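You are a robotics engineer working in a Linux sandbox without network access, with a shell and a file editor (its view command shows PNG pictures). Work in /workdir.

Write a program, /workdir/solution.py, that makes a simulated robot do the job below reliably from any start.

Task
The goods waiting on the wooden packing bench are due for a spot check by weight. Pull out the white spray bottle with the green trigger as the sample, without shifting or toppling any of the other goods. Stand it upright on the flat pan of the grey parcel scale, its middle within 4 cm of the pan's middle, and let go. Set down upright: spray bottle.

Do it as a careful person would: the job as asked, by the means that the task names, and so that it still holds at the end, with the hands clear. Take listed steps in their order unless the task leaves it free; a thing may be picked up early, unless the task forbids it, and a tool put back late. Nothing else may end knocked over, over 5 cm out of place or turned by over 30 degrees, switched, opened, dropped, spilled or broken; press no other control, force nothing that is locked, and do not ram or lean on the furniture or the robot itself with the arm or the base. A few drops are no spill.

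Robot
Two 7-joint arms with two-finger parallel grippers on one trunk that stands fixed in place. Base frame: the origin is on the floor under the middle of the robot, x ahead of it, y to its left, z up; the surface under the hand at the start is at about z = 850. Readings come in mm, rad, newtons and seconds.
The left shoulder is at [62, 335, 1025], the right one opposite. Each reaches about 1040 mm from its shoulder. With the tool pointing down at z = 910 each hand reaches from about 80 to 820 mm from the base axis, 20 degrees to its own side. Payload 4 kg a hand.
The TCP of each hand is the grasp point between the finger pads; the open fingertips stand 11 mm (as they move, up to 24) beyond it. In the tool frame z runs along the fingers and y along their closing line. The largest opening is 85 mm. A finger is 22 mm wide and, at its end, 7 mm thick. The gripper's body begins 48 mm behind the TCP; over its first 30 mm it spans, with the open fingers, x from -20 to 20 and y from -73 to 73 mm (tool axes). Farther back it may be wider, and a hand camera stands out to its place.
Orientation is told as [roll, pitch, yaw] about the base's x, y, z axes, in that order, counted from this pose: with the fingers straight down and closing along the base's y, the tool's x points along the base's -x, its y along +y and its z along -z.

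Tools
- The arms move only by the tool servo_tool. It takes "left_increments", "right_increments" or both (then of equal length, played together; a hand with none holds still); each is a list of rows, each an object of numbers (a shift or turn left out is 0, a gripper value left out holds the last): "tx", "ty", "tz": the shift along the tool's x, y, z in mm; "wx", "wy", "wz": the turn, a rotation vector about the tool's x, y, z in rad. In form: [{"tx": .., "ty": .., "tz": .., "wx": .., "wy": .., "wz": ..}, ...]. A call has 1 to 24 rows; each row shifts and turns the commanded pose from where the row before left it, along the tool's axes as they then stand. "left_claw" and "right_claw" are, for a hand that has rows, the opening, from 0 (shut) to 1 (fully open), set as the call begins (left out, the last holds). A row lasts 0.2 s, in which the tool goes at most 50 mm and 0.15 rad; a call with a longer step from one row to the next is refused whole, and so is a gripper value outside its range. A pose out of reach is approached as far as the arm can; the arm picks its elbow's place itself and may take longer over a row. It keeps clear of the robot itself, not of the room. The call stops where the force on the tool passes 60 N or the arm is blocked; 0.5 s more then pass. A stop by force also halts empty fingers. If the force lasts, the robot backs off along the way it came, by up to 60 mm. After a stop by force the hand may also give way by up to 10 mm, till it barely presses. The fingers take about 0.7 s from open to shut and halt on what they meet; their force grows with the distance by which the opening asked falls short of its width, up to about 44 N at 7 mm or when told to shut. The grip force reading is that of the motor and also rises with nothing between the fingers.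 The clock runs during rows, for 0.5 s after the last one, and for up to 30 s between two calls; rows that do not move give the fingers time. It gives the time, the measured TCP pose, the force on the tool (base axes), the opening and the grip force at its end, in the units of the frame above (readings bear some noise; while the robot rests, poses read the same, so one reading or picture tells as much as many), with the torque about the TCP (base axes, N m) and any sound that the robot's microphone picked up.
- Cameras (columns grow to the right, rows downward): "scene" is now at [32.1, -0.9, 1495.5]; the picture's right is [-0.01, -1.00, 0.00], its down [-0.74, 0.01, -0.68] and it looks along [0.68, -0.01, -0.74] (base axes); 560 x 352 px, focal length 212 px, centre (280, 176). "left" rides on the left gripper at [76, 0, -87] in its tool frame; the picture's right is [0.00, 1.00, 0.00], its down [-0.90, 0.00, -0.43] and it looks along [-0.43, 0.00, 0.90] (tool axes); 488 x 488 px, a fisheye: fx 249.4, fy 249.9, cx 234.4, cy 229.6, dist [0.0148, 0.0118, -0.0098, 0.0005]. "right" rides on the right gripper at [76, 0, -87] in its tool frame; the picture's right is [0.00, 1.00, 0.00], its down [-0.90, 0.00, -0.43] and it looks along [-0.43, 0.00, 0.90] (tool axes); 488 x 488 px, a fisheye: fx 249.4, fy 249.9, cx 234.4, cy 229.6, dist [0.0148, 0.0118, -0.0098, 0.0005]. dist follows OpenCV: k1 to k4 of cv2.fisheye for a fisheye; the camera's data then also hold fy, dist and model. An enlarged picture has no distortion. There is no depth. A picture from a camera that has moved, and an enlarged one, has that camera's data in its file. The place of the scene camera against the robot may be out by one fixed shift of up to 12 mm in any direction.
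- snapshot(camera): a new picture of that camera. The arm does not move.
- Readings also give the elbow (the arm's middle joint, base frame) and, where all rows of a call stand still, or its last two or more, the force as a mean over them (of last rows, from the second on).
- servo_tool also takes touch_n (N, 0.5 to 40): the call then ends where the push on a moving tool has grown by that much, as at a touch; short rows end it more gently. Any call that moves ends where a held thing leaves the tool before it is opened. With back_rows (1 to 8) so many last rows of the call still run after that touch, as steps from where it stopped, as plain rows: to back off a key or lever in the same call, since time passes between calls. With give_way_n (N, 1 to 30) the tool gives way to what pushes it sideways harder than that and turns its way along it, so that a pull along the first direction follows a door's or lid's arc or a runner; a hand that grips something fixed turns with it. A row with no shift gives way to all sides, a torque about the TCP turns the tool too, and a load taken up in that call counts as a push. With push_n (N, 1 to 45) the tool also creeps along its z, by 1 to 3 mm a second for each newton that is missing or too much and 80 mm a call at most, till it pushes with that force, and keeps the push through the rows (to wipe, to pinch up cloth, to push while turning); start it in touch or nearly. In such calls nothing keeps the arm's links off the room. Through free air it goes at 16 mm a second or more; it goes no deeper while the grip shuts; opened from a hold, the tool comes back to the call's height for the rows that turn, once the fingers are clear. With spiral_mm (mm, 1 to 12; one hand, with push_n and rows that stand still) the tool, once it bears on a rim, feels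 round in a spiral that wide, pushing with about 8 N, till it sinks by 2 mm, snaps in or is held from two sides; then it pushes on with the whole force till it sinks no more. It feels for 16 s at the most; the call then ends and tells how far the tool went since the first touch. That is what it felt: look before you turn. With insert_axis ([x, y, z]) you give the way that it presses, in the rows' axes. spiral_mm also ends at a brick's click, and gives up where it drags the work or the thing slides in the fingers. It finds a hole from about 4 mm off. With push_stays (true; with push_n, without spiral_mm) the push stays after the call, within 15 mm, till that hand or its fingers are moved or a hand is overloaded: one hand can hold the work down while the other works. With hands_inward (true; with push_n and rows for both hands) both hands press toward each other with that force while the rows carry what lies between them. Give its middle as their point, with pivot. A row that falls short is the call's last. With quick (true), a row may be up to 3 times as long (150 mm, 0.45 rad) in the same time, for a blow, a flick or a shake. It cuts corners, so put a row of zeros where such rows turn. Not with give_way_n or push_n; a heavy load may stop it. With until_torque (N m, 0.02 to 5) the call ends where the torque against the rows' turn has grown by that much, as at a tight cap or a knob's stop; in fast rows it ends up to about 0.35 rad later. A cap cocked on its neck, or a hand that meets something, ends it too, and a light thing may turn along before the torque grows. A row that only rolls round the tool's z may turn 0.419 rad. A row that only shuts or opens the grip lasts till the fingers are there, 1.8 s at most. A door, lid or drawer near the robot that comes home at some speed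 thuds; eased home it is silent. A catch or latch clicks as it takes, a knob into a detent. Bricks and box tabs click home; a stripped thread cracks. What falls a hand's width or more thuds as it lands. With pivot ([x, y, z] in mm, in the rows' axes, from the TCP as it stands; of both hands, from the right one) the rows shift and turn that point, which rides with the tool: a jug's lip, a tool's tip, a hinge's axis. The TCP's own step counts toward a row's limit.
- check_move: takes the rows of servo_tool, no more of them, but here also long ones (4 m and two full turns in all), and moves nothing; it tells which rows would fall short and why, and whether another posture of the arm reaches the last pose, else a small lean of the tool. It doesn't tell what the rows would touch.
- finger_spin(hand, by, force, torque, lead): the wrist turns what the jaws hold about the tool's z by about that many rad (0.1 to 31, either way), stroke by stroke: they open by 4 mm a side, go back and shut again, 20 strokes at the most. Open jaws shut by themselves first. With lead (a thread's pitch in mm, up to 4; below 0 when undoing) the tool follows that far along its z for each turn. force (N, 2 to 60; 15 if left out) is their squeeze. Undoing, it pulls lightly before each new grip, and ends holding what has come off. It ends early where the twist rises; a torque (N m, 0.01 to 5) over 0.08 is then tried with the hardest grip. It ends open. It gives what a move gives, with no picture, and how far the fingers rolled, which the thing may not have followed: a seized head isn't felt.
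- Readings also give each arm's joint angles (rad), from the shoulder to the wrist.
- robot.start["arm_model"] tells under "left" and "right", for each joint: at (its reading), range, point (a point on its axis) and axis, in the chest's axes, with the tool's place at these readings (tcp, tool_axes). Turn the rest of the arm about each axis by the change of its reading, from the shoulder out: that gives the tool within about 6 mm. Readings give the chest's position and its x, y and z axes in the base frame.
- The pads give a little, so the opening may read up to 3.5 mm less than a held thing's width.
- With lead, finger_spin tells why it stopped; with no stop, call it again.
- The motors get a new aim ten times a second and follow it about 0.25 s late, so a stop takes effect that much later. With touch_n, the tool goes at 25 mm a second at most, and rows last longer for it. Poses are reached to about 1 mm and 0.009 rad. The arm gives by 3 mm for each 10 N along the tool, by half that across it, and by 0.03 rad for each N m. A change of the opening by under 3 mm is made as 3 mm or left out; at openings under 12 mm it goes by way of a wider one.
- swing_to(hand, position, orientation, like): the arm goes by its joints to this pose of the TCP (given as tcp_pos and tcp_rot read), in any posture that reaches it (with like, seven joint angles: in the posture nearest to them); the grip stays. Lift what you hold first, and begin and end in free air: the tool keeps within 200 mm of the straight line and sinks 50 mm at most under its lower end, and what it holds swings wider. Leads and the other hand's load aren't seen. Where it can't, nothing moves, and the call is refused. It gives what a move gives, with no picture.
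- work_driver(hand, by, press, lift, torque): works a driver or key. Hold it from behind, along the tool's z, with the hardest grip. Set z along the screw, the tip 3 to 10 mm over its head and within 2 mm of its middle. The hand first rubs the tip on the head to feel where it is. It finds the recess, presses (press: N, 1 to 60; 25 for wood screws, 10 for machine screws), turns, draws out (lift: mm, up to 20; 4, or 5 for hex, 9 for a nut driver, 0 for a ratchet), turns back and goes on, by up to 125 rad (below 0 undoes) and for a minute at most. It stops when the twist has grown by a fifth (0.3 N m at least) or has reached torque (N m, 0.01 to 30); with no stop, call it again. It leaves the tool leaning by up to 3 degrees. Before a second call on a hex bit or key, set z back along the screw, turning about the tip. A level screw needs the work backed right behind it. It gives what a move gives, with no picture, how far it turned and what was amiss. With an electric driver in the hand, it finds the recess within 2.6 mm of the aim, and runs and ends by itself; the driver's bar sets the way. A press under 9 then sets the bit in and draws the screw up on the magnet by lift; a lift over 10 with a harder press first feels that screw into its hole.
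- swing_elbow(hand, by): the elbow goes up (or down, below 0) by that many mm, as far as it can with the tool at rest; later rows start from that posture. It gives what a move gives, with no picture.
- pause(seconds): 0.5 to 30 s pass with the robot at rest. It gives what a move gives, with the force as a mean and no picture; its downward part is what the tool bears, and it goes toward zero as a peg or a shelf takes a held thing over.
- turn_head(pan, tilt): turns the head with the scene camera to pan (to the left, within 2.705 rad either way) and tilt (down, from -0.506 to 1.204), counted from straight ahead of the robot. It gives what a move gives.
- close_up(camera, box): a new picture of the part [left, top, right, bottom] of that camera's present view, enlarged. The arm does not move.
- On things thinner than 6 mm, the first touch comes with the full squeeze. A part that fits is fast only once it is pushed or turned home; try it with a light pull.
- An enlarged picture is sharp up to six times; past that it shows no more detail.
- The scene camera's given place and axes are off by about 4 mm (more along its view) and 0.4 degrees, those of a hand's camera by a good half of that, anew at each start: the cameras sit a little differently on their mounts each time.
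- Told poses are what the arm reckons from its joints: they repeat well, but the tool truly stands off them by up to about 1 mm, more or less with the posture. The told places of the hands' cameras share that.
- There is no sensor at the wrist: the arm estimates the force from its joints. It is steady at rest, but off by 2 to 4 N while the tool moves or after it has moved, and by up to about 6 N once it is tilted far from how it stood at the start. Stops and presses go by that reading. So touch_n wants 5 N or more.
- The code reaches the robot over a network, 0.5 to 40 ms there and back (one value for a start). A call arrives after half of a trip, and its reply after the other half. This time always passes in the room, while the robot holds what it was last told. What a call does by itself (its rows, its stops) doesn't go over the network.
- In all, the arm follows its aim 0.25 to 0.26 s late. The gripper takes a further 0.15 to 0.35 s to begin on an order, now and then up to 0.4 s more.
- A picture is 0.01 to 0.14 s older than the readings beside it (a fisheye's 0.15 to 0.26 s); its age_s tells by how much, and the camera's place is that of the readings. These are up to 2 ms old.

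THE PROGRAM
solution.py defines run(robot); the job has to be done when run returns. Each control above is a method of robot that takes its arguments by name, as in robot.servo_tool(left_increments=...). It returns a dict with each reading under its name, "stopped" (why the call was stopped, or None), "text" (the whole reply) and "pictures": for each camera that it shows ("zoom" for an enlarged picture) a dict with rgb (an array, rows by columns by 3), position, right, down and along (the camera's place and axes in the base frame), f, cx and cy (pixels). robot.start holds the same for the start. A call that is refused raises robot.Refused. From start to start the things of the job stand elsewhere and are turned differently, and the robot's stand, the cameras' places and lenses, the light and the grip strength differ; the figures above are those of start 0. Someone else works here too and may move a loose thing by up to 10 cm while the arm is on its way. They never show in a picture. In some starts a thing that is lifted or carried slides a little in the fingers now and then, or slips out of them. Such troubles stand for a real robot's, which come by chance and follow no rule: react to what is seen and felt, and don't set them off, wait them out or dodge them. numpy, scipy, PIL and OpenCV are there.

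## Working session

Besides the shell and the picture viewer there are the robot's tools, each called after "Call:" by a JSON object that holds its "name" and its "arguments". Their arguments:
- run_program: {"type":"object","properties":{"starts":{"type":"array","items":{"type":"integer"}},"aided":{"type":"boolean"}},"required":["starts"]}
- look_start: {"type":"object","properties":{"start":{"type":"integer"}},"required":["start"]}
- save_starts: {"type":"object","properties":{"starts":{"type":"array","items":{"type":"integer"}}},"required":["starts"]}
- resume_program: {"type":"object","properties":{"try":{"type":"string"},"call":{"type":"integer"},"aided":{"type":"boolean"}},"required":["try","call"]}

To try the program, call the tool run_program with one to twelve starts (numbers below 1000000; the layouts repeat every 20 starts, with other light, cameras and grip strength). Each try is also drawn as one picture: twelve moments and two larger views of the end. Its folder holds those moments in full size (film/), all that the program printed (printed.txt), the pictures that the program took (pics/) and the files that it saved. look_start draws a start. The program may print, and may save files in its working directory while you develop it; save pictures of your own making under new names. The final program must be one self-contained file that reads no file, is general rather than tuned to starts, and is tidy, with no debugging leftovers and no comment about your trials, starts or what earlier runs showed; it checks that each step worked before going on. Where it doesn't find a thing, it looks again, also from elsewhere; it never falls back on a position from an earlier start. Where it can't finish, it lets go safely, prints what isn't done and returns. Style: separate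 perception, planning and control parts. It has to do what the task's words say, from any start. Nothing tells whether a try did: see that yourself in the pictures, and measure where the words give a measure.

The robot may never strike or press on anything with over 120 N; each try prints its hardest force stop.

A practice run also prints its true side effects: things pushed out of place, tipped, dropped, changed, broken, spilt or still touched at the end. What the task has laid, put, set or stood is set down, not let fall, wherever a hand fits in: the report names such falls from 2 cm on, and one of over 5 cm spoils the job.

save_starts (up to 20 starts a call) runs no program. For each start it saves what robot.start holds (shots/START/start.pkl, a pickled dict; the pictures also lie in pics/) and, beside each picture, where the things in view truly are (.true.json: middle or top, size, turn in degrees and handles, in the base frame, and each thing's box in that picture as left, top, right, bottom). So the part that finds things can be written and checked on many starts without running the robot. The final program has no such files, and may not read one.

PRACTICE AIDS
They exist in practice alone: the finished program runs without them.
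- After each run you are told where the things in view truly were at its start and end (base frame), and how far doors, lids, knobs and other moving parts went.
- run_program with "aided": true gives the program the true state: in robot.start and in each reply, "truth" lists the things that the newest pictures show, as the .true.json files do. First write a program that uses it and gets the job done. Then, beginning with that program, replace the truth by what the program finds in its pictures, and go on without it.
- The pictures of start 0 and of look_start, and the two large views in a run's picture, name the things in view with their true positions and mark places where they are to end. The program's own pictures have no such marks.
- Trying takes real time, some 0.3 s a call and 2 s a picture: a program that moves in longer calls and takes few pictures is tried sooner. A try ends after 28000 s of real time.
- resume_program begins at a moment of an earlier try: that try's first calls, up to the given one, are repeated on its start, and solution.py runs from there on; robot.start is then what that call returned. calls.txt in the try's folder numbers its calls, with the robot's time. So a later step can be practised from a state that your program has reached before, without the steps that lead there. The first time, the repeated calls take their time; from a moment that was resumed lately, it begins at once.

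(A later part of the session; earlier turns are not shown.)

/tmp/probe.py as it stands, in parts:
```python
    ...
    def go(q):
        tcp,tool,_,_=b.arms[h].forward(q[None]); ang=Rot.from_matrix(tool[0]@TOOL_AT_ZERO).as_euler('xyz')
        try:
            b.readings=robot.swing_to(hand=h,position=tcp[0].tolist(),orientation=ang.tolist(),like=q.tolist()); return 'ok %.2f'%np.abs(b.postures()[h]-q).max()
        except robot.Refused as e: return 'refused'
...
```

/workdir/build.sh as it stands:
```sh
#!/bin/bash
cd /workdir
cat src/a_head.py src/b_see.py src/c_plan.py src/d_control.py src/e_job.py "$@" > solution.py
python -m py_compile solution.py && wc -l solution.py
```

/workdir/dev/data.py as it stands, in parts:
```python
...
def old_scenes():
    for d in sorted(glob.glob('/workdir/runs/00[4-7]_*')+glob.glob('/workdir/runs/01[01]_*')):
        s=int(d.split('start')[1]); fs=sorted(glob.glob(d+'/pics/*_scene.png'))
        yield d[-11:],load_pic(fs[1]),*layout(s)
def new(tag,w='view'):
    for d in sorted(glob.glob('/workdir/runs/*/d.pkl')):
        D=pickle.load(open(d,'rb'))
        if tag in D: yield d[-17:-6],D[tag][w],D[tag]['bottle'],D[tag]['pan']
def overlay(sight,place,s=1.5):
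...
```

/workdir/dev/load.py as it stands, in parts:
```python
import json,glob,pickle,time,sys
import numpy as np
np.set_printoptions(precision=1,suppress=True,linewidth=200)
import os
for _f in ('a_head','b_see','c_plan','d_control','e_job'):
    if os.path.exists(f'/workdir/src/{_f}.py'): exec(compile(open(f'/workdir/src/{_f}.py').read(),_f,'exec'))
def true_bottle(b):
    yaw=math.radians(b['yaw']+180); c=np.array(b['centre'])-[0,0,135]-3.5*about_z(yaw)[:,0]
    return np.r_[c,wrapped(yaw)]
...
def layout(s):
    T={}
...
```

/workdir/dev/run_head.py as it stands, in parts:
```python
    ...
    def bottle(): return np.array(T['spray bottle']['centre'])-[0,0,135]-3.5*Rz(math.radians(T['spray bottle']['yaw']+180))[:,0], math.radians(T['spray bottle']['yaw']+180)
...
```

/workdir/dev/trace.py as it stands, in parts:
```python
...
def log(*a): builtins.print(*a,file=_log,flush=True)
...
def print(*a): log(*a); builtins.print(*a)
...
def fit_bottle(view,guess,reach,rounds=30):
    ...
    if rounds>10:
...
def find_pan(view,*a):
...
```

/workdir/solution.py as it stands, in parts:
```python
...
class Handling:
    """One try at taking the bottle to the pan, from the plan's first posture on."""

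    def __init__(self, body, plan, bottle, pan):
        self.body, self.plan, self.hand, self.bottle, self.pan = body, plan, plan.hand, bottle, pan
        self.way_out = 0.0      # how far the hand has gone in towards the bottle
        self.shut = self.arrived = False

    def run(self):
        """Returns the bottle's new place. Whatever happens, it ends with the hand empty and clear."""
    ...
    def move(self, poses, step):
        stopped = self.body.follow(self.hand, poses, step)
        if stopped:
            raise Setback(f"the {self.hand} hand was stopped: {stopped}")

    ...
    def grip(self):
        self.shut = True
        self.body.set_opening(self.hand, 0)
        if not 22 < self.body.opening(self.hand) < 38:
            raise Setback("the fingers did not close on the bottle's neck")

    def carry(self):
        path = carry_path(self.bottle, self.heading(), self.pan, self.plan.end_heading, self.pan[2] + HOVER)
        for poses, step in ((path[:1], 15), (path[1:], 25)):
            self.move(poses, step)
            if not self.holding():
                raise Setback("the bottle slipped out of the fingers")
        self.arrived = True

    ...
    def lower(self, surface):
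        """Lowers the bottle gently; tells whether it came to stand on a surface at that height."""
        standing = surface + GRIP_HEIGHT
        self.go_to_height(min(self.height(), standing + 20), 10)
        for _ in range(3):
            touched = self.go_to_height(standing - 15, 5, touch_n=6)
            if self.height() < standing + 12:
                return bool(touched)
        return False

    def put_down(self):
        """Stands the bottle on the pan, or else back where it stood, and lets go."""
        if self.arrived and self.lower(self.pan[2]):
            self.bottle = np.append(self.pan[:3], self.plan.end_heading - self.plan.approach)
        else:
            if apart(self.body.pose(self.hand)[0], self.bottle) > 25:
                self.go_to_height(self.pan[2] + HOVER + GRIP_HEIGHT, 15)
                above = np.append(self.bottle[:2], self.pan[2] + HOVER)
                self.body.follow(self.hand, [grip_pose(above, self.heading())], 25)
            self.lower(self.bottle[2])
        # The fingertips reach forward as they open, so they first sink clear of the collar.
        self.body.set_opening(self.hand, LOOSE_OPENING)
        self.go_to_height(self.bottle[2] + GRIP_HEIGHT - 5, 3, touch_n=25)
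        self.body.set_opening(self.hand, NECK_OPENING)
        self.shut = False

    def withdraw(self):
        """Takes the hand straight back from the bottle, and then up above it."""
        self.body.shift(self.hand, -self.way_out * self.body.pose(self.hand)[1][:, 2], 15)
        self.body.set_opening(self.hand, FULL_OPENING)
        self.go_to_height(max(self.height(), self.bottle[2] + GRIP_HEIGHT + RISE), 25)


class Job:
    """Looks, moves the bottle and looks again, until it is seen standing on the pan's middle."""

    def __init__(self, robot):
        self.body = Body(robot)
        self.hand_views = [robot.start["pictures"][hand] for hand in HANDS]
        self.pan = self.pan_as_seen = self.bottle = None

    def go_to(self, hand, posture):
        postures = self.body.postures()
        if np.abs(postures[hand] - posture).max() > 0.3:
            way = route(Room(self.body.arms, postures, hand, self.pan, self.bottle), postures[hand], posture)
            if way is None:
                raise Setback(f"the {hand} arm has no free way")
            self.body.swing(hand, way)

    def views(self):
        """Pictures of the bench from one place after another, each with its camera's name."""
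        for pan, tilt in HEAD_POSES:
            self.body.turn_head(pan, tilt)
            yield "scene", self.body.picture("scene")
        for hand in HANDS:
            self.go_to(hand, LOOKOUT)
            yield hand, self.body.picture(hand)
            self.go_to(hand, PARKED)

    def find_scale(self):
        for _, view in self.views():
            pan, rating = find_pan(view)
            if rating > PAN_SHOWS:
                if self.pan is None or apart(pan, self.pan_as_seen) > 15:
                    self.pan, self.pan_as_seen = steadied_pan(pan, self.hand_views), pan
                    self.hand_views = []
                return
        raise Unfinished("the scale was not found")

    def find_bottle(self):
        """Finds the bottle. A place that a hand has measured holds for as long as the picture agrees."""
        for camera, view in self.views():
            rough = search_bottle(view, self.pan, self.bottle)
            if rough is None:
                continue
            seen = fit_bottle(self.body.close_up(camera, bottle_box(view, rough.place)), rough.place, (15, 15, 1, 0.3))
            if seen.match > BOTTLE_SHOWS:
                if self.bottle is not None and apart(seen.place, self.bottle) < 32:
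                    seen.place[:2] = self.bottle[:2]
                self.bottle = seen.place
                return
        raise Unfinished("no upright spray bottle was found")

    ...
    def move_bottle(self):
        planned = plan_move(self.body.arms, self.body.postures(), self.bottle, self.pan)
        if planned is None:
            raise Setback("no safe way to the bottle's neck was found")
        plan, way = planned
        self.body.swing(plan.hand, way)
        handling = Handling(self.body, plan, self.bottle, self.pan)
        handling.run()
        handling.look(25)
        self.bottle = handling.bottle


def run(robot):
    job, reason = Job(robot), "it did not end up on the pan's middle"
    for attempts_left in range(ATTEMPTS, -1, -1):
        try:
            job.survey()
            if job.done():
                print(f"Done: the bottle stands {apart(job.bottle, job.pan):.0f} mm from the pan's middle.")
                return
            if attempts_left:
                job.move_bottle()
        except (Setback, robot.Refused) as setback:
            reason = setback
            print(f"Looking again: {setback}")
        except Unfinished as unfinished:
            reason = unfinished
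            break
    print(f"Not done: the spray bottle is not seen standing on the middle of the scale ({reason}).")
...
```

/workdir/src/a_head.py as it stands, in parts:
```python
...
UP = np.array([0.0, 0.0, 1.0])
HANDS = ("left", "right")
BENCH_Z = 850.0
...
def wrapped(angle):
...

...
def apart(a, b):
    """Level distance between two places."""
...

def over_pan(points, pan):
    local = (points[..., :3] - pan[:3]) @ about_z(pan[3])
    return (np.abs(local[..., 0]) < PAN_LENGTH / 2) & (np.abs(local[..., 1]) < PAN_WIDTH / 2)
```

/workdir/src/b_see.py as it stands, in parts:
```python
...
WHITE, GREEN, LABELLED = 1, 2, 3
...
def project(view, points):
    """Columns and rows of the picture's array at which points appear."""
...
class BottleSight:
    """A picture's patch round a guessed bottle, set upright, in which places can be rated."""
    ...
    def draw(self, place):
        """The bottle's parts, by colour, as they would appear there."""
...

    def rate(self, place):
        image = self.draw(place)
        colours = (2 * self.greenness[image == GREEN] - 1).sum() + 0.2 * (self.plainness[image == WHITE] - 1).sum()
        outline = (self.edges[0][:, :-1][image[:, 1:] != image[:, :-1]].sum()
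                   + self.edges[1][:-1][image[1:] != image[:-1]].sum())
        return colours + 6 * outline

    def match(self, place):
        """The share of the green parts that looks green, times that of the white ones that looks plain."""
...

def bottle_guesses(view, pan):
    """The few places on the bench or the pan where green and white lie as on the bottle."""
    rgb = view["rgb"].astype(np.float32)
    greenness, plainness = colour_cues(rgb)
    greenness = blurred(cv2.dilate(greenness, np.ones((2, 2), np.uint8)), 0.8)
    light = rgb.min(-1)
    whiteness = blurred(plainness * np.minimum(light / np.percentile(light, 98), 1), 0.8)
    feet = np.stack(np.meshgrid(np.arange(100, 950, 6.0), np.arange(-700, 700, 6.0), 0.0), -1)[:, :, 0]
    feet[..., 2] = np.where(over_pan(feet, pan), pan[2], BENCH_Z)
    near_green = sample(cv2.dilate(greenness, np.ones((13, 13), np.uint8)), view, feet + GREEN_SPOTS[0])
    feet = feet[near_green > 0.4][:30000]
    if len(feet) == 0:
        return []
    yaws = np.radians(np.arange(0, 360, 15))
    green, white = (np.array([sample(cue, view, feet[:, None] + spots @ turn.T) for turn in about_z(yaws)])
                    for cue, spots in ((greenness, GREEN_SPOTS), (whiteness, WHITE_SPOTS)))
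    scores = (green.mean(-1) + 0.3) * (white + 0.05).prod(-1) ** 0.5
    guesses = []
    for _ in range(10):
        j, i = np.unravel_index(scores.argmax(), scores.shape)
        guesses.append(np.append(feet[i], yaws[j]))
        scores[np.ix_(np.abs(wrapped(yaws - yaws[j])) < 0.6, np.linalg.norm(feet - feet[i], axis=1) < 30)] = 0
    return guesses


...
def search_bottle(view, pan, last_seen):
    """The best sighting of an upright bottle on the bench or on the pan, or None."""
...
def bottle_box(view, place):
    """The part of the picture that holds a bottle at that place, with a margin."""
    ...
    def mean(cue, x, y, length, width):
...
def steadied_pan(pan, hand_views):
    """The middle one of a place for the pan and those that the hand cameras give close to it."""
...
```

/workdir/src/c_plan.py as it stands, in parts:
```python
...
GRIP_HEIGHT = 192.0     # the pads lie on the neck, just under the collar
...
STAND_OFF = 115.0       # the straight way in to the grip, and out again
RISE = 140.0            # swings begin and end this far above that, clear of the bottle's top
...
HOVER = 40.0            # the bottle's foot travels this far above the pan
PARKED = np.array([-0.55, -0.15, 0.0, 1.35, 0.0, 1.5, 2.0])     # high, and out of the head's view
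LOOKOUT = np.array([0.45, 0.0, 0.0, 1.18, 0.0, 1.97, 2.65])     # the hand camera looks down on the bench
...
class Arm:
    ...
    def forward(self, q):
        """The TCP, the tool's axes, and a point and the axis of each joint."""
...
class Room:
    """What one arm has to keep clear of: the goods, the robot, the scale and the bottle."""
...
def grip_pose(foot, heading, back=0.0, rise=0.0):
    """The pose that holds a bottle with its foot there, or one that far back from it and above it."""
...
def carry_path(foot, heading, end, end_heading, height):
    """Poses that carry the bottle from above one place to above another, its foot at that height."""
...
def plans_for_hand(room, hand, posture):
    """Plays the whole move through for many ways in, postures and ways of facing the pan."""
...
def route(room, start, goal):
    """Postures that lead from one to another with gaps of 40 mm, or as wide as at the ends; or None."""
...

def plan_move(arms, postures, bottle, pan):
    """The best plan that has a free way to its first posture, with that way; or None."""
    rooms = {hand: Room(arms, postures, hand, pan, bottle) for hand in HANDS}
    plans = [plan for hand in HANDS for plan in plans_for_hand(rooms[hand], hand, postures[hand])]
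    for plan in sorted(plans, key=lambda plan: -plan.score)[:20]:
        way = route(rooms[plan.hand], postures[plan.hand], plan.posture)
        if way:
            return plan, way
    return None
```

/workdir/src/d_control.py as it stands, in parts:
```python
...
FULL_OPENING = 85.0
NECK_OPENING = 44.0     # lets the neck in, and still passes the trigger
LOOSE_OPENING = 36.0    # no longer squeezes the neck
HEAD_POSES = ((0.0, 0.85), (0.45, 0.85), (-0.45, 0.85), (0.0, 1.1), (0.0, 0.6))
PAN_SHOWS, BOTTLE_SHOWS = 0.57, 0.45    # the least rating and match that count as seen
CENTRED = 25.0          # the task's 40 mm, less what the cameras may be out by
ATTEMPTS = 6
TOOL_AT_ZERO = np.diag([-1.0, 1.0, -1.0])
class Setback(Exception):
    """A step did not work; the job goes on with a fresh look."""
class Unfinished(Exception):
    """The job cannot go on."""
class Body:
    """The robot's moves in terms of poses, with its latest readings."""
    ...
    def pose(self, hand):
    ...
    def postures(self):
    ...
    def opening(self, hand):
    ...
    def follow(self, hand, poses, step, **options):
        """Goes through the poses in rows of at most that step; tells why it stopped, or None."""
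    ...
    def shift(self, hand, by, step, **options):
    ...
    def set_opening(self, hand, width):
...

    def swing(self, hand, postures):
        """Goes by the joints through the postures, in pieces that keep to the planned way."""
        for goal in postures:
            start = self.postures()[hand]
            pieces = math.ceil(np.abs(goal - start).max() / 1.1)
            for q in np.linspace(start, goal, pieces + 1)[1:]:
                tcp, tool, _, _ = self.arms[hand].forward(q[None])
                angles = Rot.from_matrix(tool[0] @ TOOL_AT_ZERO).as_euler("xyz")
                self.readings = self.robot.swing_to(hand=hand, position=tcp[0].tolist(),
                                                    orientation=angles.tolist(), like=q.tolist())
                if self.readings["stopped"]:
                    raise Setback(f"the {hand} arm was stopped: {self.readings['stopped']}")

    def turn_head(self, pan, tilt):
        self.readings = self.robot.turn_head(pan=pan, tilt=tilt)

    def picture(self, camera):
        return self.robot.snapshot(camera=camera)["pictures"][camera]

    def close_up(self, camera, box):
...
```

```bash
cd /workdir && cat > dev/t16.py <<'EOF'
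exec(open('/workdir/dev/load.py').read()); exec(open('/workdir/dev/data.py').read())
rng=np.random.default_rng(1); out=[]
for f in sorted(glob.glob('/workdir/runs/01[3-9]*/d.pkl')):
    D=pickle.load(open(f,'rb')); k=0
    for d in D:
        if d['cam']=='scene': kind='scene'
        else: kind=['high','off','near','at','high'][k%5]; k+=1
        out.append((kind,True,d['view'],d['guess'],d['place']))
        if kind=='scene': continue
        for j in range(3):
            a=rng.uniform(0,6.3); r=rng.uniform(d['reach'][0]*1.3+5,100); g=d['place']+[r*math.cos(a),r*math.sin(a),0,rng.uniform(-.3,.3)]
            s=fit_bottle(d['view'],g,d['reach'],15)
            if apart(s.place,g)<.9*d['reach'][0] and abs(s.place[3]-g[3])<.25: out.append((kind,False,d['view'],g,s.place))
pickle.dump(out,open('/tmp/m.pkl','wb')); print(len(out))
EOF
time python dev/t16.py
cat > dev/t17.py <<'EOF'
exec(open('/workdir/dev/load.py').read()); exec(open('/workdir/dev/data.py').read())
np.set_printoptions(precision=2)
R={}
for kind,ok,view,g,p in pickle.load(open('/tmp/m.pkl','rb')):
    s=BottleSight(view,g); best=None
    dz=max((-4,-2,0,2,4),key=lambda z:s.rate(p+[0,0,z,0])); p=p+[0,0,dz,0]
    im=s.draw(p); row=int(project(s.view,p[:3]+190*UP)[1]); im=im[:max(row,2)]
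    n=len(im); e=np.r_[s.edges[0][:n,:-1][im[:,1:]!=im[:,:-1]],s.edges[1][:n-1][im[1:]!=im[:-1]]]
    gr=s.greenness[:n][im==GREEN]; pl=s.plainness[:n][im==WHITE]
    if len(e)==0 or len(pl)==0: R.setdefault((kind,ok),[]).append([0]*4); continue
    R.setdefault((kind,ok),[]).append([s.match(p),e.mean(),np.r_[e,gr].mean()*pl.mean(),(2*e.sum()+gr.sum())/(2*len(e)+len(gr))*pl.mean()])
for k in sorted(R): a=np.array(R[k]); print(k,len(a),'min',a.min(0),'med',np.median(a,0),'p90',np.percentile(a,90,axis=0),'max',a.max(0))
EOF
python dev/t17.py
```

```text
86
('at', False) 3 min [0.   0.25 0.12 0.15] med [0.   0.26 0.13 0.16] p90 [0.   0.26 0.2  0.21] max [0.   0.27 0.22 0.22]
('at', True) 10 min [0.   0.32 0.51 0.51] med [0.76 0.45 0.72 0.64] p90 [0.8  0.51 0.8  0.72] max [0.83 0.57 0.85 0.78]
('high', False) 3 min [0.   0.12 0.07 0.09] med [0.   0.16 0.17 0.21] p90 [0.2  0.28 0.23 0.22] max [0.25 0.31 0.24 0.23]
('high', True) 20 min [0.21 0.44 0.39 0.42] med [0.61 0.55 0.64 0.61] p90 [0.84 0.64 0.8  0.74] max [0.88 0.65 0.83 0.76]
('near', False) 6 min [0.   0.09 0.03 0.05] med [0.01 0.23 0.19 0.2 ] p90 [0.23 0.33 0.24 0.27] max [0.31 0.37 0.25 0.29]
('near', True) 10 min [0.81 0.47 0.7  0.63] med [0.86 0.51 0.76 0.69] p90 [0.91 0.55 0.82 0.75] max [0.92 0.56 0.83 0.76]
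('off', False) 2 min [0.   0.29 0.09 0.12] med [0.   0.33 0.11 0.15] p90 [0.   0.36 0.12 0.18] max [0.   0.37 0.13 0.19]
('off', True) 10 min [0.74 0.4  0.66 0.6 ] med [0.87 0.48 0.76 0.69] p90 [0.92 0.56 0.8  0.73] max [0.92 0.58 0.81 0.74]
('scene', True) 22 min [0.79 0.33 0.67 0.62] med [0.93 0.43 0.76 0.68] p90 [0.98 0.51 0.81 0.74] max [0.99 0.57 0.87 0.79]
real	1m22.543s
user	1m11.522s
sys	0m0.877s
```

```bash
cd /workdir && python - <<'EOF'
p='src/b_see.py'; s=open(p).read()
old=s[s.index('    def rate(self, place):'):s.index('def bottle_guesses')]
new='''    def edges_along(self, image):
        """The edge cues on the outlines in a drawing, or in its upper rows."""
        across, down = (cue[:len(image)] for cue in self.edges)
        return np.r_[across[:, :-1][image[:, 1:] != image[:, :-1]], down[:-1][image[1:] != image[:-1]]]

    def rate(self, place):
        """How much of the picture speaks for a bottle there."""
        image = self.draw(place)
        green, white = self.greenness[image == GREEN], self.plainness[image == WHITE]
        return (2 * green - 1).sum() + 0.2 * (white - 1).sum() + 6 * self.edges_along(image).sum()

    def match(self, place):
        """How well the spray head, which no finger hides, shows there, from 0 to 1."""
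        rows = max(1, int(project(self.view, place[:3] + 190 * UP)[1]))
        image = self.draw(place)[:rows]
        if not (image == WHITE).any():
            return 0.0
        edges, green = self.edges_along(image), self.greenness[:rows][image == GREEN]
        return np.r_[edges, edges, green].mean() * self.plainness[:rows][image == WHITE].mean()


'''
s=s.replace(old,new)
open(p,'w').write(s)

p='src/c_plan.py'; s=open(p).read()
old=s[s.index('def plan_move('):]
new='''def plan_move(arms, postures, bottle, pan, tried):
    """The best plan that has a free way to its first posture, with that way; or None."""
    def merit(plan):
        return plan.score - 0.5 * sum(old.hand == plan.hand and abs(old.approach - plan.approach) < 0.3 for old in tried)

    rooms = {hand: Room(arms, postures, hand, pan, bottle) for hand in HANDS}
    plans = [plan for hand in HANDS for plan in plans_for_hand(rooms[hand], hand, postures[hand])]
    for plan in sorted(plans, key=merit, reverse=True)[:20]:
        way = route(rooms[plan.hand], postures[plan.hand], plan.posture)
        if way:
            return plan, way
    return None
'''
s=s.replace(old,new)
open(p,'w').write(s)

p='src/d_control.py'; s=open(p).read()
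old=s[s.index('    def swing(self'):s.index('    def turn_head')]
new='''    def swing(self, hand, postures, piece=1.1):
        """Goes by the joints through the postures, in pieces that keep to the planned way."""
        for goal in postures:
            start = self.postures()[hand]
            for q in np.linspace(start, goal, math.ceil(np.abs(goal - start).max() / piece) + 1)[1:]:
                tcp, tool, _, _ = self.arms[hand].forward(q[None])
                angles = Rot.from_matrix(tool[0] @ TOOL_AT_ZERO).as_euler("xyz")
                try:
                    self.readings = self.robot.swing_to(hand=hand, position=tcp[0].tolist(),
                                                        orientation=angles.tolist(), like=q.tolist())
                except self.robot.Refused:
                    if piece < 0.3:
                        raise
                    self.swing(hand, [q], piece / 2)
                if self.readings["stopped"]:
                    raise Setback(f"the {hand} arm was stopped: {self.readings['stopped']}")

'''
s=s.replace(old,new)
s=s.replace('''PAN_SHOWS, BOTTLE_SHOWS = 0.57, 0.45    # the least rating and match that count as seen
''','''FOUND, CONFIRMED = 0.55, 0.34   # how well a thing has to show: anywhere, and where it is expected
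''')
open(p,'w').write(s)
EOF
cat > dev/t18.py <<'EOF'
exec(open('/workdir/dev/load.py').read()); exec(open('/workdir/dev/data.py').read())
np.set_printoptions(precision=2)
T=[];F=[]
for name,view,b,pan in list(old_scenes())[::2]:
    S=[fit_bottle(view,g,(20,20,1,.3),10) for g in bottle_guesses(view,pan)]
    t=[s for s in S if apart(s.place,b)<30]; f=[s for s in S if apart(s.place,b)>100]
    T.append(max(t,key=lambda s:s.rating).match); F.append(max([s.match for s in f],default=0))
print(np.array(T)); print(np.array(F))
print(np.array([fit_bottle(z,b,(15,15,1,.3),15).match for _,z,b,_ in list(new('scene','zoom'))+list(new('end','zoom'))]))
EOF
sed -i "s/        if tag in D: yield/        if isinstance(D,dict) and tag in D: yield/" dev/data.py; time python dev/t18.py
```

```text
[0.67 0.64 0.6  0.59 0.5  0.73 0.74 0.61 0.62 0.66 0.58 0.72 0.68 0.74 0.66 0.73 0.57]
[0.   0.   0.   0.36 0.   0.   0.   0.   0.   0.   0.   0.   0.   0.   0.   0.   0.  ]
[0.64 0.65 0.64 0.62 0.67 0.74 0.64 0.6  0.58 0.67 0.68 0.79]
real	0m57.728s
user	0m56.465s
sys	0m0.758s
```

```bash
cd /workdir && python - <<'EOF'
p='src/a_head.py'; s=open(p).read()
s=s.replace('''def over_pan(points, pan):''','''def near(place, other, within):
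    return other is not None and apart(place, other) < within


def over_pan(points, pan):''')
open(p,'w').write(s)
p='src/d_control.py'; s=open(p).read()
s=s.replace('''FOUND, CONFIRMED = 0.55, 0.34   # how well a thing has to show: anywhere, and where it is expected
''','''PAN_FOUND, PAN_CONFIRMED = 0.6, 0.4         # how well each has to show: anywhere, and where expected
BOTTLE_FOUND, BOTTLE_CONFIRMED = 0.47, 0.34
''')
open(p,'w').write(s)
EOF
cat > src/e_job.py <<'EOF'


class Handling:
    """One try at taking the bottle to the pan, from the plan's first posture on."""

    def __init__(self, body, plan, bottle, pan):
        self.body, self.plan, self.hand, self.pan = body, plan, plan.hand, pan
        self.bottle = bottle    # where it is thought to stand
        self.way_out = 0.0      # how far the hand has gone in towards it
        self.gripped = self.arrived = False

    def run(self):
        """Whatever happens, this ends with the hand empty and clear of the bottle."""
        try:
            self.close_in()
            self.grip()
            self.carry()
        finally:
            if self.holding():
                self.put_down()
            if self.gripped:
                self.bottle = self.place_in_hand()
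            self.withdraw()
        self.track(25)

    def holding(self):
        return self.gripped and self.body.opening(self.hand) > 12

    def height(self):
        return self.body.pose(self.hand)[0][2]

    def heading(self):
        return self.bottle[3] + self.plan.approach

    def place_in_hand(self):
        """Where a bottle stands, or would come to stand, that has its neck between the fingers."""
        position, tool = self.body.pose(self.hand)
        foot = position - GRIP_DEPTH * tool[:, 2]
        foot[2] = self.pan[2] if over_pan(foot, self.pan) else BENCH_Z
        return np.append(foot, math.atan2(tool[1, 2], tool[0, 2]) - self.plan.approach)

    def move(self, poses, step):
        stopped = self.body.follow(self.hand, poses, step)
        if stopped:
            raise Setback(f"the {self.hand} hand was stopped: {stopped}")

    def go_to_height(self, height, step, **options):
        return self.body.shift(self.hand, (height - self.height()) * UP, step, **options)

    def track(self, reach):
        """Corrects the bottle's place with the hand's camera; small differences are averaged."""
        seen = fit_bottle(self.body.picture(self.hand), self.bottle, (reach, reach, 4, 0.3))
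        if (seen.match < BOTTLE_CONFIRMED or not near(seen.place, self.bottle, 0.9 * reach)
                or abs(seen.place[3] - self.bottle[3]) > 0.25):
            raise Setback("the bottle is not where it was expected")
        self.bottle = (self.bottle + seen.place) / 2 if near(seen.place, self.bottle, 8) else seen.place

    def close_in(self):
        """Goes down beside the bottle and in to its neck, with a look before and after each move."""
        self.track(45)
        self.move([grip_pose(self.bottle, self.heading(), STAND_OFF)], 20)
        self.track(25)
        self.body.set_opening(self.hand, NECK_OPENING)
        for back, step in ((55, 20), (0, 10)):
            self.way_out = STAND_OFF - back
            self.move([grip_pose(self.bottle, self.heading(), back)], step)
            self.track(18)

    def grip(self):
        self.body.set_opening(self.hand, 0)
        self.gripped, self.bottle = True, self.place_in_hand()
        if not NECK_WIDTHS[0] < self.body.opening(self.hand) < NECK_WIDTHS[1]:
            raise Setback("the fingers did not close on the bottle's neck")

    def carry(self):
        path = carry_path(self.bottle, self.heading(), self.pan, self.plan.end_heading, self.pan[2] + HOVER)
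        for poses, step in ((path[:1], 15), (path[1:], 25)):
            self.move(poses, step)
            if not self.holding():
                raise Setback("the bottle slipped out of the fingers")
        self.arrived = True

    def lower(self, surface):
        """Lowers the bottle gently; tells whether it came to stand on a surface at that height."""
        standing = surface + GRIP_HEIGHT
        self.go_to_height(min(self.height(), standing + 20), 10)
        for _ in range(3):
            touched = self.go_to_height(standing - 15, 5, touch_n=6)
            if self.height() < standing + 12:
                return bool(touched)
        return False

    def put_down(self):
        """Stands the bottle on the pan, or else back where it stood, and lets go."""
        if not (self.arrived and self.lower(self.pan[2])):
            if not near(self.place_in_hand(), self.bottle, 10):
                over = np.append(self.bottle[:2], self.pan[2] + HOVER)
                self.go_to_height(over[2] + GRIP_HEIGHT, 15)
                self.body.follow(self.hand, [grip_pose(over, self.heading())], 25)
            self.lower(self.bottle[2])
        # A finger can catch under the collar, so the hand sinks a little before it opens further.
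        self.body.set_opening(self.hand, LOOSE_OPENING)
        self.go_to_height(self.place_in_hand()[2] + GRIP_HEIGHT - 5, 3, touch_n=25)
        self.body.set_opening(self.hand, NECK_OPENING)

    def withdraw(self):
        """Takes the hand straight back from the bottle, and then up above it."""
        self.body.shift(self.hand, -self.way_out * self.body.pose(self.hand)[1][:, 2], 15)
        self.body.set_opening(self.hand, FULL_OPENING)
        self.go_to_height(max(self.height(), self.bottle[2] + GRIP_HEIGHT + RISE), 25)


class Job:
    """Looks, moves the bottle and looks again, until it is seen standing on the pan's middle."""

    def __init__(self, robot):
        self.body = Body(robot)
        self.hand_views = [robot.start["pictures"][hand] for hand in HANDS]
        self.pan = self.pan_as_seen = self.bottle = None
        self.tried = []

    def go_to(self, hand, posture):
        postures = self.body.postures()
        if np.abs(postures[hand] - posture).max() > 0.3:
            way = route(Room(self.body.arms, postures, hand, self.pan, self.bottle), postures[hand], posture)
            if way is None:
                raise Setback(f"the {hand} arm has no free way")
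            self.body.swing(hand, way)

    def views(self):
        """Pictures of the bench from one place after another, each with its camera's name."""
        for pan, tilt in HEAD_POSES:
            self.body.turn_head(pan, tilt)
            yield "scene", self.body.picture("scene")
        for hand in HANDS:
            self.go_to(hand, LOOKOUT)
            yield hand, self.body.picture(hand)
            self.go_to(hand, PARKED)

    def find_scale(self):
        before = self.pan_as_seen
        for _, view in self.views():
            pan, rating = find_pan(view)
            if rating > (PAN_CONFIRMED if near(pan, before, 15) else PAN_FOUND):
                if not near(pan, self.pan_as_seen, 15):
                    self.pan, self.pan_as_seen, self.hand_views = steadied_pan(pan, self.hand_views), pan, []
                return
            before = pan
        raise Unfinished("the scale was not found")

    def find_bottle(self):
        """A place that a hand has measured is the finer one, and holds while the new look agrees."""
        for camera, view in self.views():
            rough = search_bottle(view, self.pan, self.bottle)
            if rough is None:
                continue
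            enlarged = self.body.close_up(camera, bottle_box(view, rough.place))
            seen = fit_bottle(enlarged, rough.place, (15, 15, 1, 0.3))
            if seen.match > BOTTLE_FOUND:
                if near(seen.place, self.bottle, 32):
                    seen.place[:2] = self.bottle[:2]
                self.bottle = seen.place
                return
        raise Unfinished("no upright spray bottle was found")

    def survey(self):
        for hand in HANDS:
            self.go_to(hand, PARKED)
        self.find_scale()
        self.find_bottle()

    def done(self):
        return self.bottle[2] > BENCH_Z and near(self.bottle, self.pan, CENTRED)

    def move_bottle(self):
        planned = plan_move(self.body.arms, self.body.postures(), self.bottle, self.pan, self.tried)
        if planned is None:
            raise Setback("no safe way to the bottle's neck was found")
        plan, way = planned
        self.tried.append(plan)
        self.body.swing(plan.hand, way)
        handling = Handling(self.body, plan, self.bottle, self.pan)
        try:
            handling.run()
        finally:
            self.bottle = handling.bottle


def run(robot):
    job, reason = Job(robot), "it did not end up there"
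    for attempts_left in range(ATTEMPTS, -1, -1):
        try:
            job.survey()
            if job.done():
                print(f"Done: the bottle stands {apart(job.bottle, job.pan):.0f} mm from the pan's middle.")
                return
            if attempts_left:
                job.move_bottle()
        except (Setback, robot.Refused) as setback:
            reason = setback
            print(f"Setback: {setback}")
        except Unfinished as unfinished:
            reason = unfinished
            break
    print(f"Not done: the spray bottle is not seen standing on the pan's middle; {reason}.")
EOF
python - <<'EOF'
p='/workdir/src/d_control.py'; s=open(p).read()
s=s.replace('''HEAD_POSES =''','''NECK_WIDTHS = (22, 38)  # what the opening reads in a sound grip
HEAD_POSES =''',1)
open(p,'w').write(s)
EOF
cat > /tmp/depth.py <<'EOF'
# exact places, forced depth
def _track(self,reach):
    self.body.picture(self.hand); self.bottle=np.r_[_S['true'][:2],self.bottle[2],self.bottle[3]+wrapped(_S['true'][3]-self.bottle[3])]; log('true',_S['true'])
Handling.track=_track
GRIP_DEPTH=2.0
EOF
./build.sh dev/trace.py /tmp/depth.py
```

```text
830 solution.py
```

Call:
{"name": "run_program", "arguments": {"starts": [14,16,27], "aided": true}}

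```text
start 14: the program ran to its end; ended at 76 s after 41 calls; force stops 0; side effects: none; picture: runs/016_start14/film.png
truly, at the start (base frame, mm): spray bottle middle [425.0, 66.0, 985.0], turned 172.0 degrees; parcel scale pan top [675.0, -200.0, 955.0], turned -90.0 degrees; spray bottle trigger middle [462.0, 61.0, 1075.0], turned to -0.0 degrees (shut 0.0, open 20.0); parcel scale tare button middle [456.0, -260.0, 914.0], slid to -0.0 (shut 0.0, open 2.0); glue stick middle [340.0, -10.0, 898.0], turned -90.0 degrees; label roll middle [340.0, 280.0, 902.0], turned -90.0 degrees; packing tape roll middle [340.0, -130.0, 874.0], turned -90.0 degrees; print key middle [622.0, 175.0, 951.0], slid to -0.0 (shut 0.0, open 2.0); pick-up card middle [380.0, -470.0, 850.0], turned -86.0 degrees; rubber stamp middle [540.0, -450.0, 889.0], turned -82.0 degrees; printer power key middle [622.0, 285.0, 951.0], slid to -0.0 (shut 0.0, open 2.0); parcel scale middle [655.0, -200.0, 1060.0], turned -90.0 degrees
truly, at the end (base frame, mm): spray bottle middle [677.0, -196.0, 1090.0], turned -172.0 degrees; parcel scale pan top [675.0, -200.0, 955.0], turned -90.0 degrees; unlabelled parcel middle [370.0, 432.0, 885.0], turned -90.0 degrees; pick-up card middle [380.0, -470.0, 850.0], turned -86.0 degrees; sponge middle [520.0, 550.0, 866.0]; rubber stamp middle [540.0, -450.0, 889.0], turned -82.0 degrees; marker pen middle [480.0, -620.0, 859.0], turned -10.0 degrees; label roll middle [340.0, 280.0, 902.0], turned -90.0 degrees
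truly, parts that move: spray bottle trigger turns from 0 (shut) to 20 (open) degrees: -0 at the start, -0 to -0 on the way, -0 at the end; parcel scale tare button slides from 0 (shut) to 2 (open) mm: -0 at the start, -0 to -0 on the way, -0 at the end; print key slides from 0 (shut) to 2 (open) mm: -0 at the start, -0 to -0 on the way, -0 at the end; printer power key slides from 0 (shut) to 2 (open) mm: -0 at the start, -0 to -0 on the way, -0 at the end; printer lid turns from 0 (shut) to 100 (open) degrees: -0 at the start, -0 to -0 on the way, -0 at the end; ink pad lid turns from 0 (shut) to 170 (open) degrees: 170 at the start, 170 to 170 on the way, 170 at the end
Done: the bottle stands 4 mm from the pan's middle.

start 16: the program ran to its end; ended at 72 s after 39 calls; force stops 0; side effects: none; picture: runs/016_start16/film.png
truly, at the start (base frame, mm): spray bottle middle [363.0, 244.0, 985.0], turned 49.0 degrees; parcel scale pan top [675.0, -100.0, 955.0], turned -90.0 degrees; spray bottle trigger middle [340.0, 216.0, 1075.0], turned to -0.0 degrees (shut 0.0, open 20.0); parcel scale tare button middle [456.0, -160.0, 914.0], slid to -0.0 (shut 0.0, open 2.0); glue stick middle [340.0, 90.0, 898.0], turned -90.0 degrees; packing tape roll middle [340.0, -30.0, 874.0], turned -90.0 degrees; label roll middle [340.0, 380.0, 902.0], turned -90.0 degrees; print key middle [622.0, 275.0, 951.0], slid to -0.0 (shut 0.0, open 2.0); parcel scale middle [655.0, -100.0, 1060.0], turned -90.0 degrees; printer power key middle [622.0, 385.0, 951.0], slid to -0.0 (shut 0.0, open 2.0)
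truly, at the end (base frame, mm): spray bottle middle [675.0, -106.0, 1090.0], turned 68.0 degrees; parcel scale pan top [675.0, -100.0, 955.0], turned -90.0 degrees; unlabelled parcel middle [370.0, 532.0, 885.0], turned -90.0 degrees; label roll middle [340.0, 380.0, 902.0], turned -90.0 degrees; marker pen middle [480.0, -520.0, 859.0], turned -10.0 degrees; pick-up card middle [380.0, -370.0, 850.0], turned -86.0 degrees
truly, parts that move: spray bottle trigger turns from 0 (shut) to 20 (open) degrees: -0 at the start, -0 to -0 on the way, -0 at the end; parcel scale tare button slides from 0 (shut) to 2 (open) mm: -0 at the start, -0 to -0 on the way, -0 at the end; print key slides from 0 (shut) to 2 (open) mm: -0 at the start, -0 to -0 on the way, -0 at the end; printer power key slides from 0 (shut) to 2 (open) mm: -0 at the start, -0 to -0 on the way, -0 at the end; printer lid turns from 0 (shut) to 100 (open) degrees: -0 at the start, -0 to -0 on the way, -0 at the end; ink pad lid turns from 0 (shut) to 170 (open) degrees: 170 at the start, 170 to 170 on the way, 170 at the end
Done: the bottle stands 4 mm from the pan's middle.

start 27: the program ran to its end; ended at 81 s after 41 calls; force stops 0; side effects: none; picture: runs/016_start27/film.png
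truly, at the start (base frame, mm): spray bottle middle [320.0, 201.0, 985.0], turned -98.0 degrees; parcel scale pan top [675.0, -150.0, 955.0], turned -90.0 degrees; spray bottle trigger middle [325.0, 238.0, 1075.0], turned to -0.0 degrees (shut 0.0, open 20.0); parcel scale tare button middle [456.0, -210.0, 914.0], slid to -0.0 (shut 0.0, open 2.0); packing tape roll middle [340.0, -80.0, 874.0], turned -90.0 degrees; glue stick middle [340.0, 40.0, 898.0], turned -90.0 degrees; label roll middle [340.0, 330.0, 902.0], turned -90.0 degrees; print key middle [622.0, 225.0, 951.0], slid to -0.0 (shut 0.0, open 2.0); printer power key middle [622.0, 335.0, 951.0], slid to -0.0 (shut 0.0, open 2.0); parcel scale middle [655.0, -150.0, 1060.0], turned -90.0 degrees; unlabelled parcel middle [370.0, 482.0, 885.0], turned -90.0 degrees
truly, at the end (base frame, mm): spray bottle middle [682.0, -145.0, 1090.0], turned -135.0 degrees; parcel scale pan top [675.0, -150.0, 955.0], turned -90.0 degrees; unlabelled parcel middle [370.0, 482.0, 885.0], turned -90.0 degrees; label roll middle [340.0, 330.0, 902.0], turned -90.0 degrees; marker pen middle [480.0, -570.0, 859.0], turned -10.0 degrees; pick-up card middle [380.0, -420.0, 850.0], turned -86.0 degrees; sponge middle [520.0, 600.0, 866.0]; rubber stamp middle [540.0, -400.0, 889.0], turned -82.0 degrees; printer power key middle [622.0, 335.0, 951.0], slid to -0.0 (shut 0.0, open 2.0)
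truly, parts that move: spray bottle trigger turns from 0 (shut) to 20 (open) degrees: -0 at the start, -0 to -0 on the way, -0 at the end; parcel scale tare button slides from 0 (shut) to 2 (open) mm: -0 at the start, -0 to -0 on the way, -0 at the end; print key slides from 0 (shut) to 2 (open) mm: -0 at the start, -0 to -0 on the way, -0 at the end; printer power key slides from 0 (shut) to 2 (open) mm: -0 at the start, -0 to -0 on the way, -0 at the end; ink pad lid turns from 0 (shut) to 170 (open) degrees: 170 at the start, 170 to 170 on the way, 170 at the end; printer lid turns from 0 (shut) to 100 (open) degrees: -0 at the start, -0 to -0 on the way, -0 at the end
Done: the bottle stands 6 mm from the pan's middle.
```

```bash
cd /workdir && cat > dev/brief.py <<'EOF'
import sys,re,glob
for d in sorted(sum((glob.glob('/workdir/runs/'+a+'*') for a in sys.argv[1:]),[])):
    L=open(d+'/log.txt').read().splitlines(); out=[]
    for l in L:
        if l.startswith('plan'): out.append(re.sub(r"np.float64|[()',]|approach|plan ",'',l))
        elif l.startswith(('Setback','REFUSED','Not')): out.append(l[:70])
    ms=[re.search(r'match (\S+)',l).group(1) for l in L if l.startswith('fit')]
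    ps=[l.split()[-1] for l in L if l.startswith('pan')]
    op=[float(re.search(r'open (\S+)',l).group(1)) for l in L if 'servo_tool' in l]; op=[o for o in op if o<35]
    z=[re.search(r'\[\s*\S+\s+\S+\s+(\S+?)\s*\]',l).group(1) for l in L if 'changed by as much' in l]
    print(d[14:],'|',' ; '.join(out),'| match',' '.join(ms),'| pan',' '.join(ps),'| open',op[:1],op[-1:],'touch',z)
EOF
python dev/brief.py 016; sed -i 's/GRIP_DEPTH=2.0/GRIP_DEPTH=20.0/' /tmp/depth.py; ./build.sh dev/trace.py /tmp/depth.py
```

```text
016_start14 | left 1.3  -90 end -91 2 | match 0.71 0.67 | pan 0.85 0.4 0.57 0.69 | open [30.4] [29.1] touch ['1152.3']
016_start16 | left 0.83  24 end -85 2 | match 0.69 0.76 | pan 0.68 0.39 0.54 0.59 | open [29.9] [29.2] touch ['1152.6']
016_start27 | right 0.71  24 end 67 2 | match 0.69 0.71 | pan 0.76 0.34 0.44 0.59 | open [30.0] [29.3] touch ['1151.8']
830 solution.py
```

Call:
{"name": "run_program", "arguments": {"starts": [14,16,27], "aided": true}}

```text
start 14: the program ran to its end; ended at 77 s after 41 calls; force stops 0; side effects: none; picture: runs/017_start14/film.png
truly, at the start (base frame, mm): spray bottle middle [425.0, 66.0, 985.0], turned 172.0 degrees; parcel scale pan top [675.0, -200.0, 955.0], turned -90.0 degrees; spray bottle trigger middle [462.0, 61.0, 1075.0], turned to -0.0 degrees (shut 0.0, open 20.0); parcel scale tare button middle [456.0, -260.0, 914.0], slid to -0.0 (shut 0.0, open 2.0); glue stick middle [340.0, -10.0, 898.0], turned -90.0 degrees; label roll middle [340.0, 280.0, 902.0], turned -90.0 degrees; packing tape roll middle [340.0, -130.0, 874.0], turned -90.0 degrees; print key middle [622.0, 175.0, 951.0], slid to -0.0 (shut 0.0, open 2.0); pick-up card middle [380.0, -470.0, 850.0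], turned -86.0 degrees; rubber stamp middle [540.0, -450.0, 889.0], turned -82.0 degrees; printer power key middle [622.0, 285.0, 951.0], slid to -0.0 (shut 0.0, open 2.0); parcel scale middle [655.0, -200.0, 1060.0], turned -90.0 degrees
truly, at the end (base frame, mm): spray bottle middle [684.0, -189.0, 1090.0], turned 166.0 degrees; parcel scale pan top [675.0, -200.0, 955.0], turned -90.0 degrees; unlabelled parcel middle [370.0, 432.0, 885.0], turned -90.0 degrees; pick-up card middle [380.0, -470.0, 850.0], turned -86.0 degrees; sponge middle [520.0, 550.0, 866.0]; rubber stamp middle [540.0, -450.0, 889.0], turned -82.0 degrees; marker pen middle [480.0, -620.0, 859.0], turned -10.0 degrees; label roll middle [340.0, 280.0, 902.0], turned -90.0 degrees
truly, parts that move: spray bottle trigger turns from 0 (shut) to 20 (open) degrees: -0 at the start, -0 to -0 on the way, -0 at the end; parcel scale tare button slides from 0 (shut) to 2 (open) mm: -0 at the start, -0 to -0 on the way, -0 at the end; print key slides from 0 (shut) to 2 (open) mm: -0 at the start, -0 to -0 on the way, -0 at the end; printer power key slides from 0 (shut) to 2 (open) mm: -0 at the start, -0 to -0 on the way, -0 at the end; printer lid turns from 0 (shut) to 100 (open) degrees: -0 at the start, -0 to -0 on the way, -0 at the end; ink pad lid turns from 0 (shut) to 170 (open) degrees: 170 at the start, 170 to 170 on the way, 170 at the end
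Done: the bottle stands 10 mm from the pan's middle.

start 16: the program ran to its end; ended at 71 s after 39 calls; force stops 0; side effects: none; picture: runs/017_start16/film.png
truly, at the start (base frame, mm): spray bottle middle [363.0, 244.0, 985.0], turned 49.0 degrees; parcel scale pan top [675.0, -100.0, 955.0], turned -90.0 degrees; spray bottle trigger middle [340.0, 216.0, 1075.0], turned to -0.0 degrees (shut 0.0, open 20.0); parcel scale tare button middle [456.0, -160.0, 914.0], slid to -0.0 (shut 0.0, open 2.0); glue stick middle [340.0, 90.0, 898.0], turned -90.0 degrees; packing tape roll middle [340.0, -30.0, 874.0], turned -90.0 degrees; label roll middle [340.0, 380.0, 902.0], turned -90.0 degrees; print key middle [622.0, 275.0, 951.0], slid to -0.0 (shut 0.0, open 2.0); parcel scale middle [655.0, -100.0, 1060.0], turned -90.0 degrees; printer power key middle [622.0, 385.0, 951.0], slid to -0.0 (shut 0.0, open 2.0)
truly, at the end (base frame, mm): spray bottle middle [680.0, -105.0, 1090.0], turned 106.0 degrees; parcel scale pan top [675.0, -100.0, 955.0], turned -90.0 degrees; unlabelled parcel middle [370.0, 532.0, 885.0], turned -90.0 degrees; label roll middle [340.0, 380.0, 902.0], turned -90.0 degrees; marker pen middle [480.0, -520.0, 859.0], turned -10.0 degrees; pick-up card middle [380.0, -370.0, 850.0], turned -86.0 degrees
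truly, parts that move: spray bottle trigger turns from 0 (shut) to 20 (open) degrees: -0 at the start, -0 to -0 on the way, -0 at the end; parcel scale tare button slides from 0 (shut) to 2 (open) mm: -0 at the start, -0 to -0 on the way, -0 at the end; print key slides from 0 (shut) to 2 (open) mm: -0 at the start, -0 to -0 on the way, -0 at the end; printer power key slides from 0 (shut) to 2 (open) mm: -0 at the start, -0 to -0 on the way, -0 at the end; printer lid turns from 0 (shut) to 100 (open) degrees: -0 at the start, -0 to -0 on the way, -0 at the end; ink pad lid turns from 0 (shut) to 170 (open) degrees: 170 at the start, 170 to 170 on the way, 170 at the end
Done: the bottle stands 3 mm from the pan's middle.

start 27: the program ran to its end; ended at 80 s after 41 calls; force stops 0; side effects: none; picture: runs/017_start27/film.png
truly, at the start (base frame, mm): spray bottle middle [320.0, 201.0, 985.0], turned -98.0 degrees; parcel scale pan top [675.0, -150.0, 955.0], turned -90.0 degrees; spray bottle trigger middle [325.0, 238.0, 1075.0], turned to -0.0 degrees (shut 0.0, open 20.0); parcel scale tare button middle [456.0, -210.0, 914.0], slid to -0.0 (shut 0.0, open 2.0); packing tape roll middle [340.0, -80.0, 874.0], turned -90.0 degrees; glue stick middle [340.0, 40.0, 898.0], turned -90.0 degrees; label roll middle [340.0, 330.0, 902.0], turned -90.0 degrees; print key middle [622.0, 225.0, 951.0], slid to -0.0 (shut 0.0, open 2.0); printer power key middle [622.0, 335.0, 951.0], slid to -0.0 (shut 0.0, open 2.0); parcel scale middle [655.0, -150.0, 1060.0], turned -90.0 degrees; unlabelled parcel middle [370.0, 482.0, 885.0], turned -90.0 degrees
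truly, at the end (base frame, mm): spray bottle middle [677.0, -141.0, 1090.0], turned -120.0 degrees; parcel scale pan top [675.0, -150.0, 955.0], turned -90.0 degrees; unlabelled parcel middle [370.0, 482.0, 885.0], turned -90.0 degrees; label roll middle [340.0, 330.0, 902.0], turned -90.0 degrees; marker pen middle [480.0, -570.0, 859.0], turned -10.0 degrees; pick-up card middle [380.0, -420.0, 850.0], turned -86.0 degrees; sponge middle [520.0, 600.0, 866.0]; rubber stamp middle [540.0, -400.0, 889.0], turned -82.0 degrees
truly, parts that move: spray bottle trigger turns from 0 (shut) to 20 (open) degrees: -0 at the start, -0 to -0 on the way, -0 at the end; parcel scale tare button slides from 0 (shut) to 2 (open) mm: -0 at the start, -0 to -0 on the way, -0 at the end; print key slides from 0 (shut) to 2 (open) mm: -0 at the start, -0 to -0 on the way, -0 at the end; printer power key slides from 0 (shut) to 2 (open) mm: -0 at the start, -0 to -0 on the way, -0 at the end; ink pad lid turns from 0 (shut) to 170 (open) degrees: 170 at the start, 170 to 170 on the way, 170 at the end; printer lid turns from 0 (shut) to 100 (open) degrees: -0 at the start, -0 to -0 on the way, -0 at the end
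Done: the bottle stands 3 mm from the pan's middle.
```

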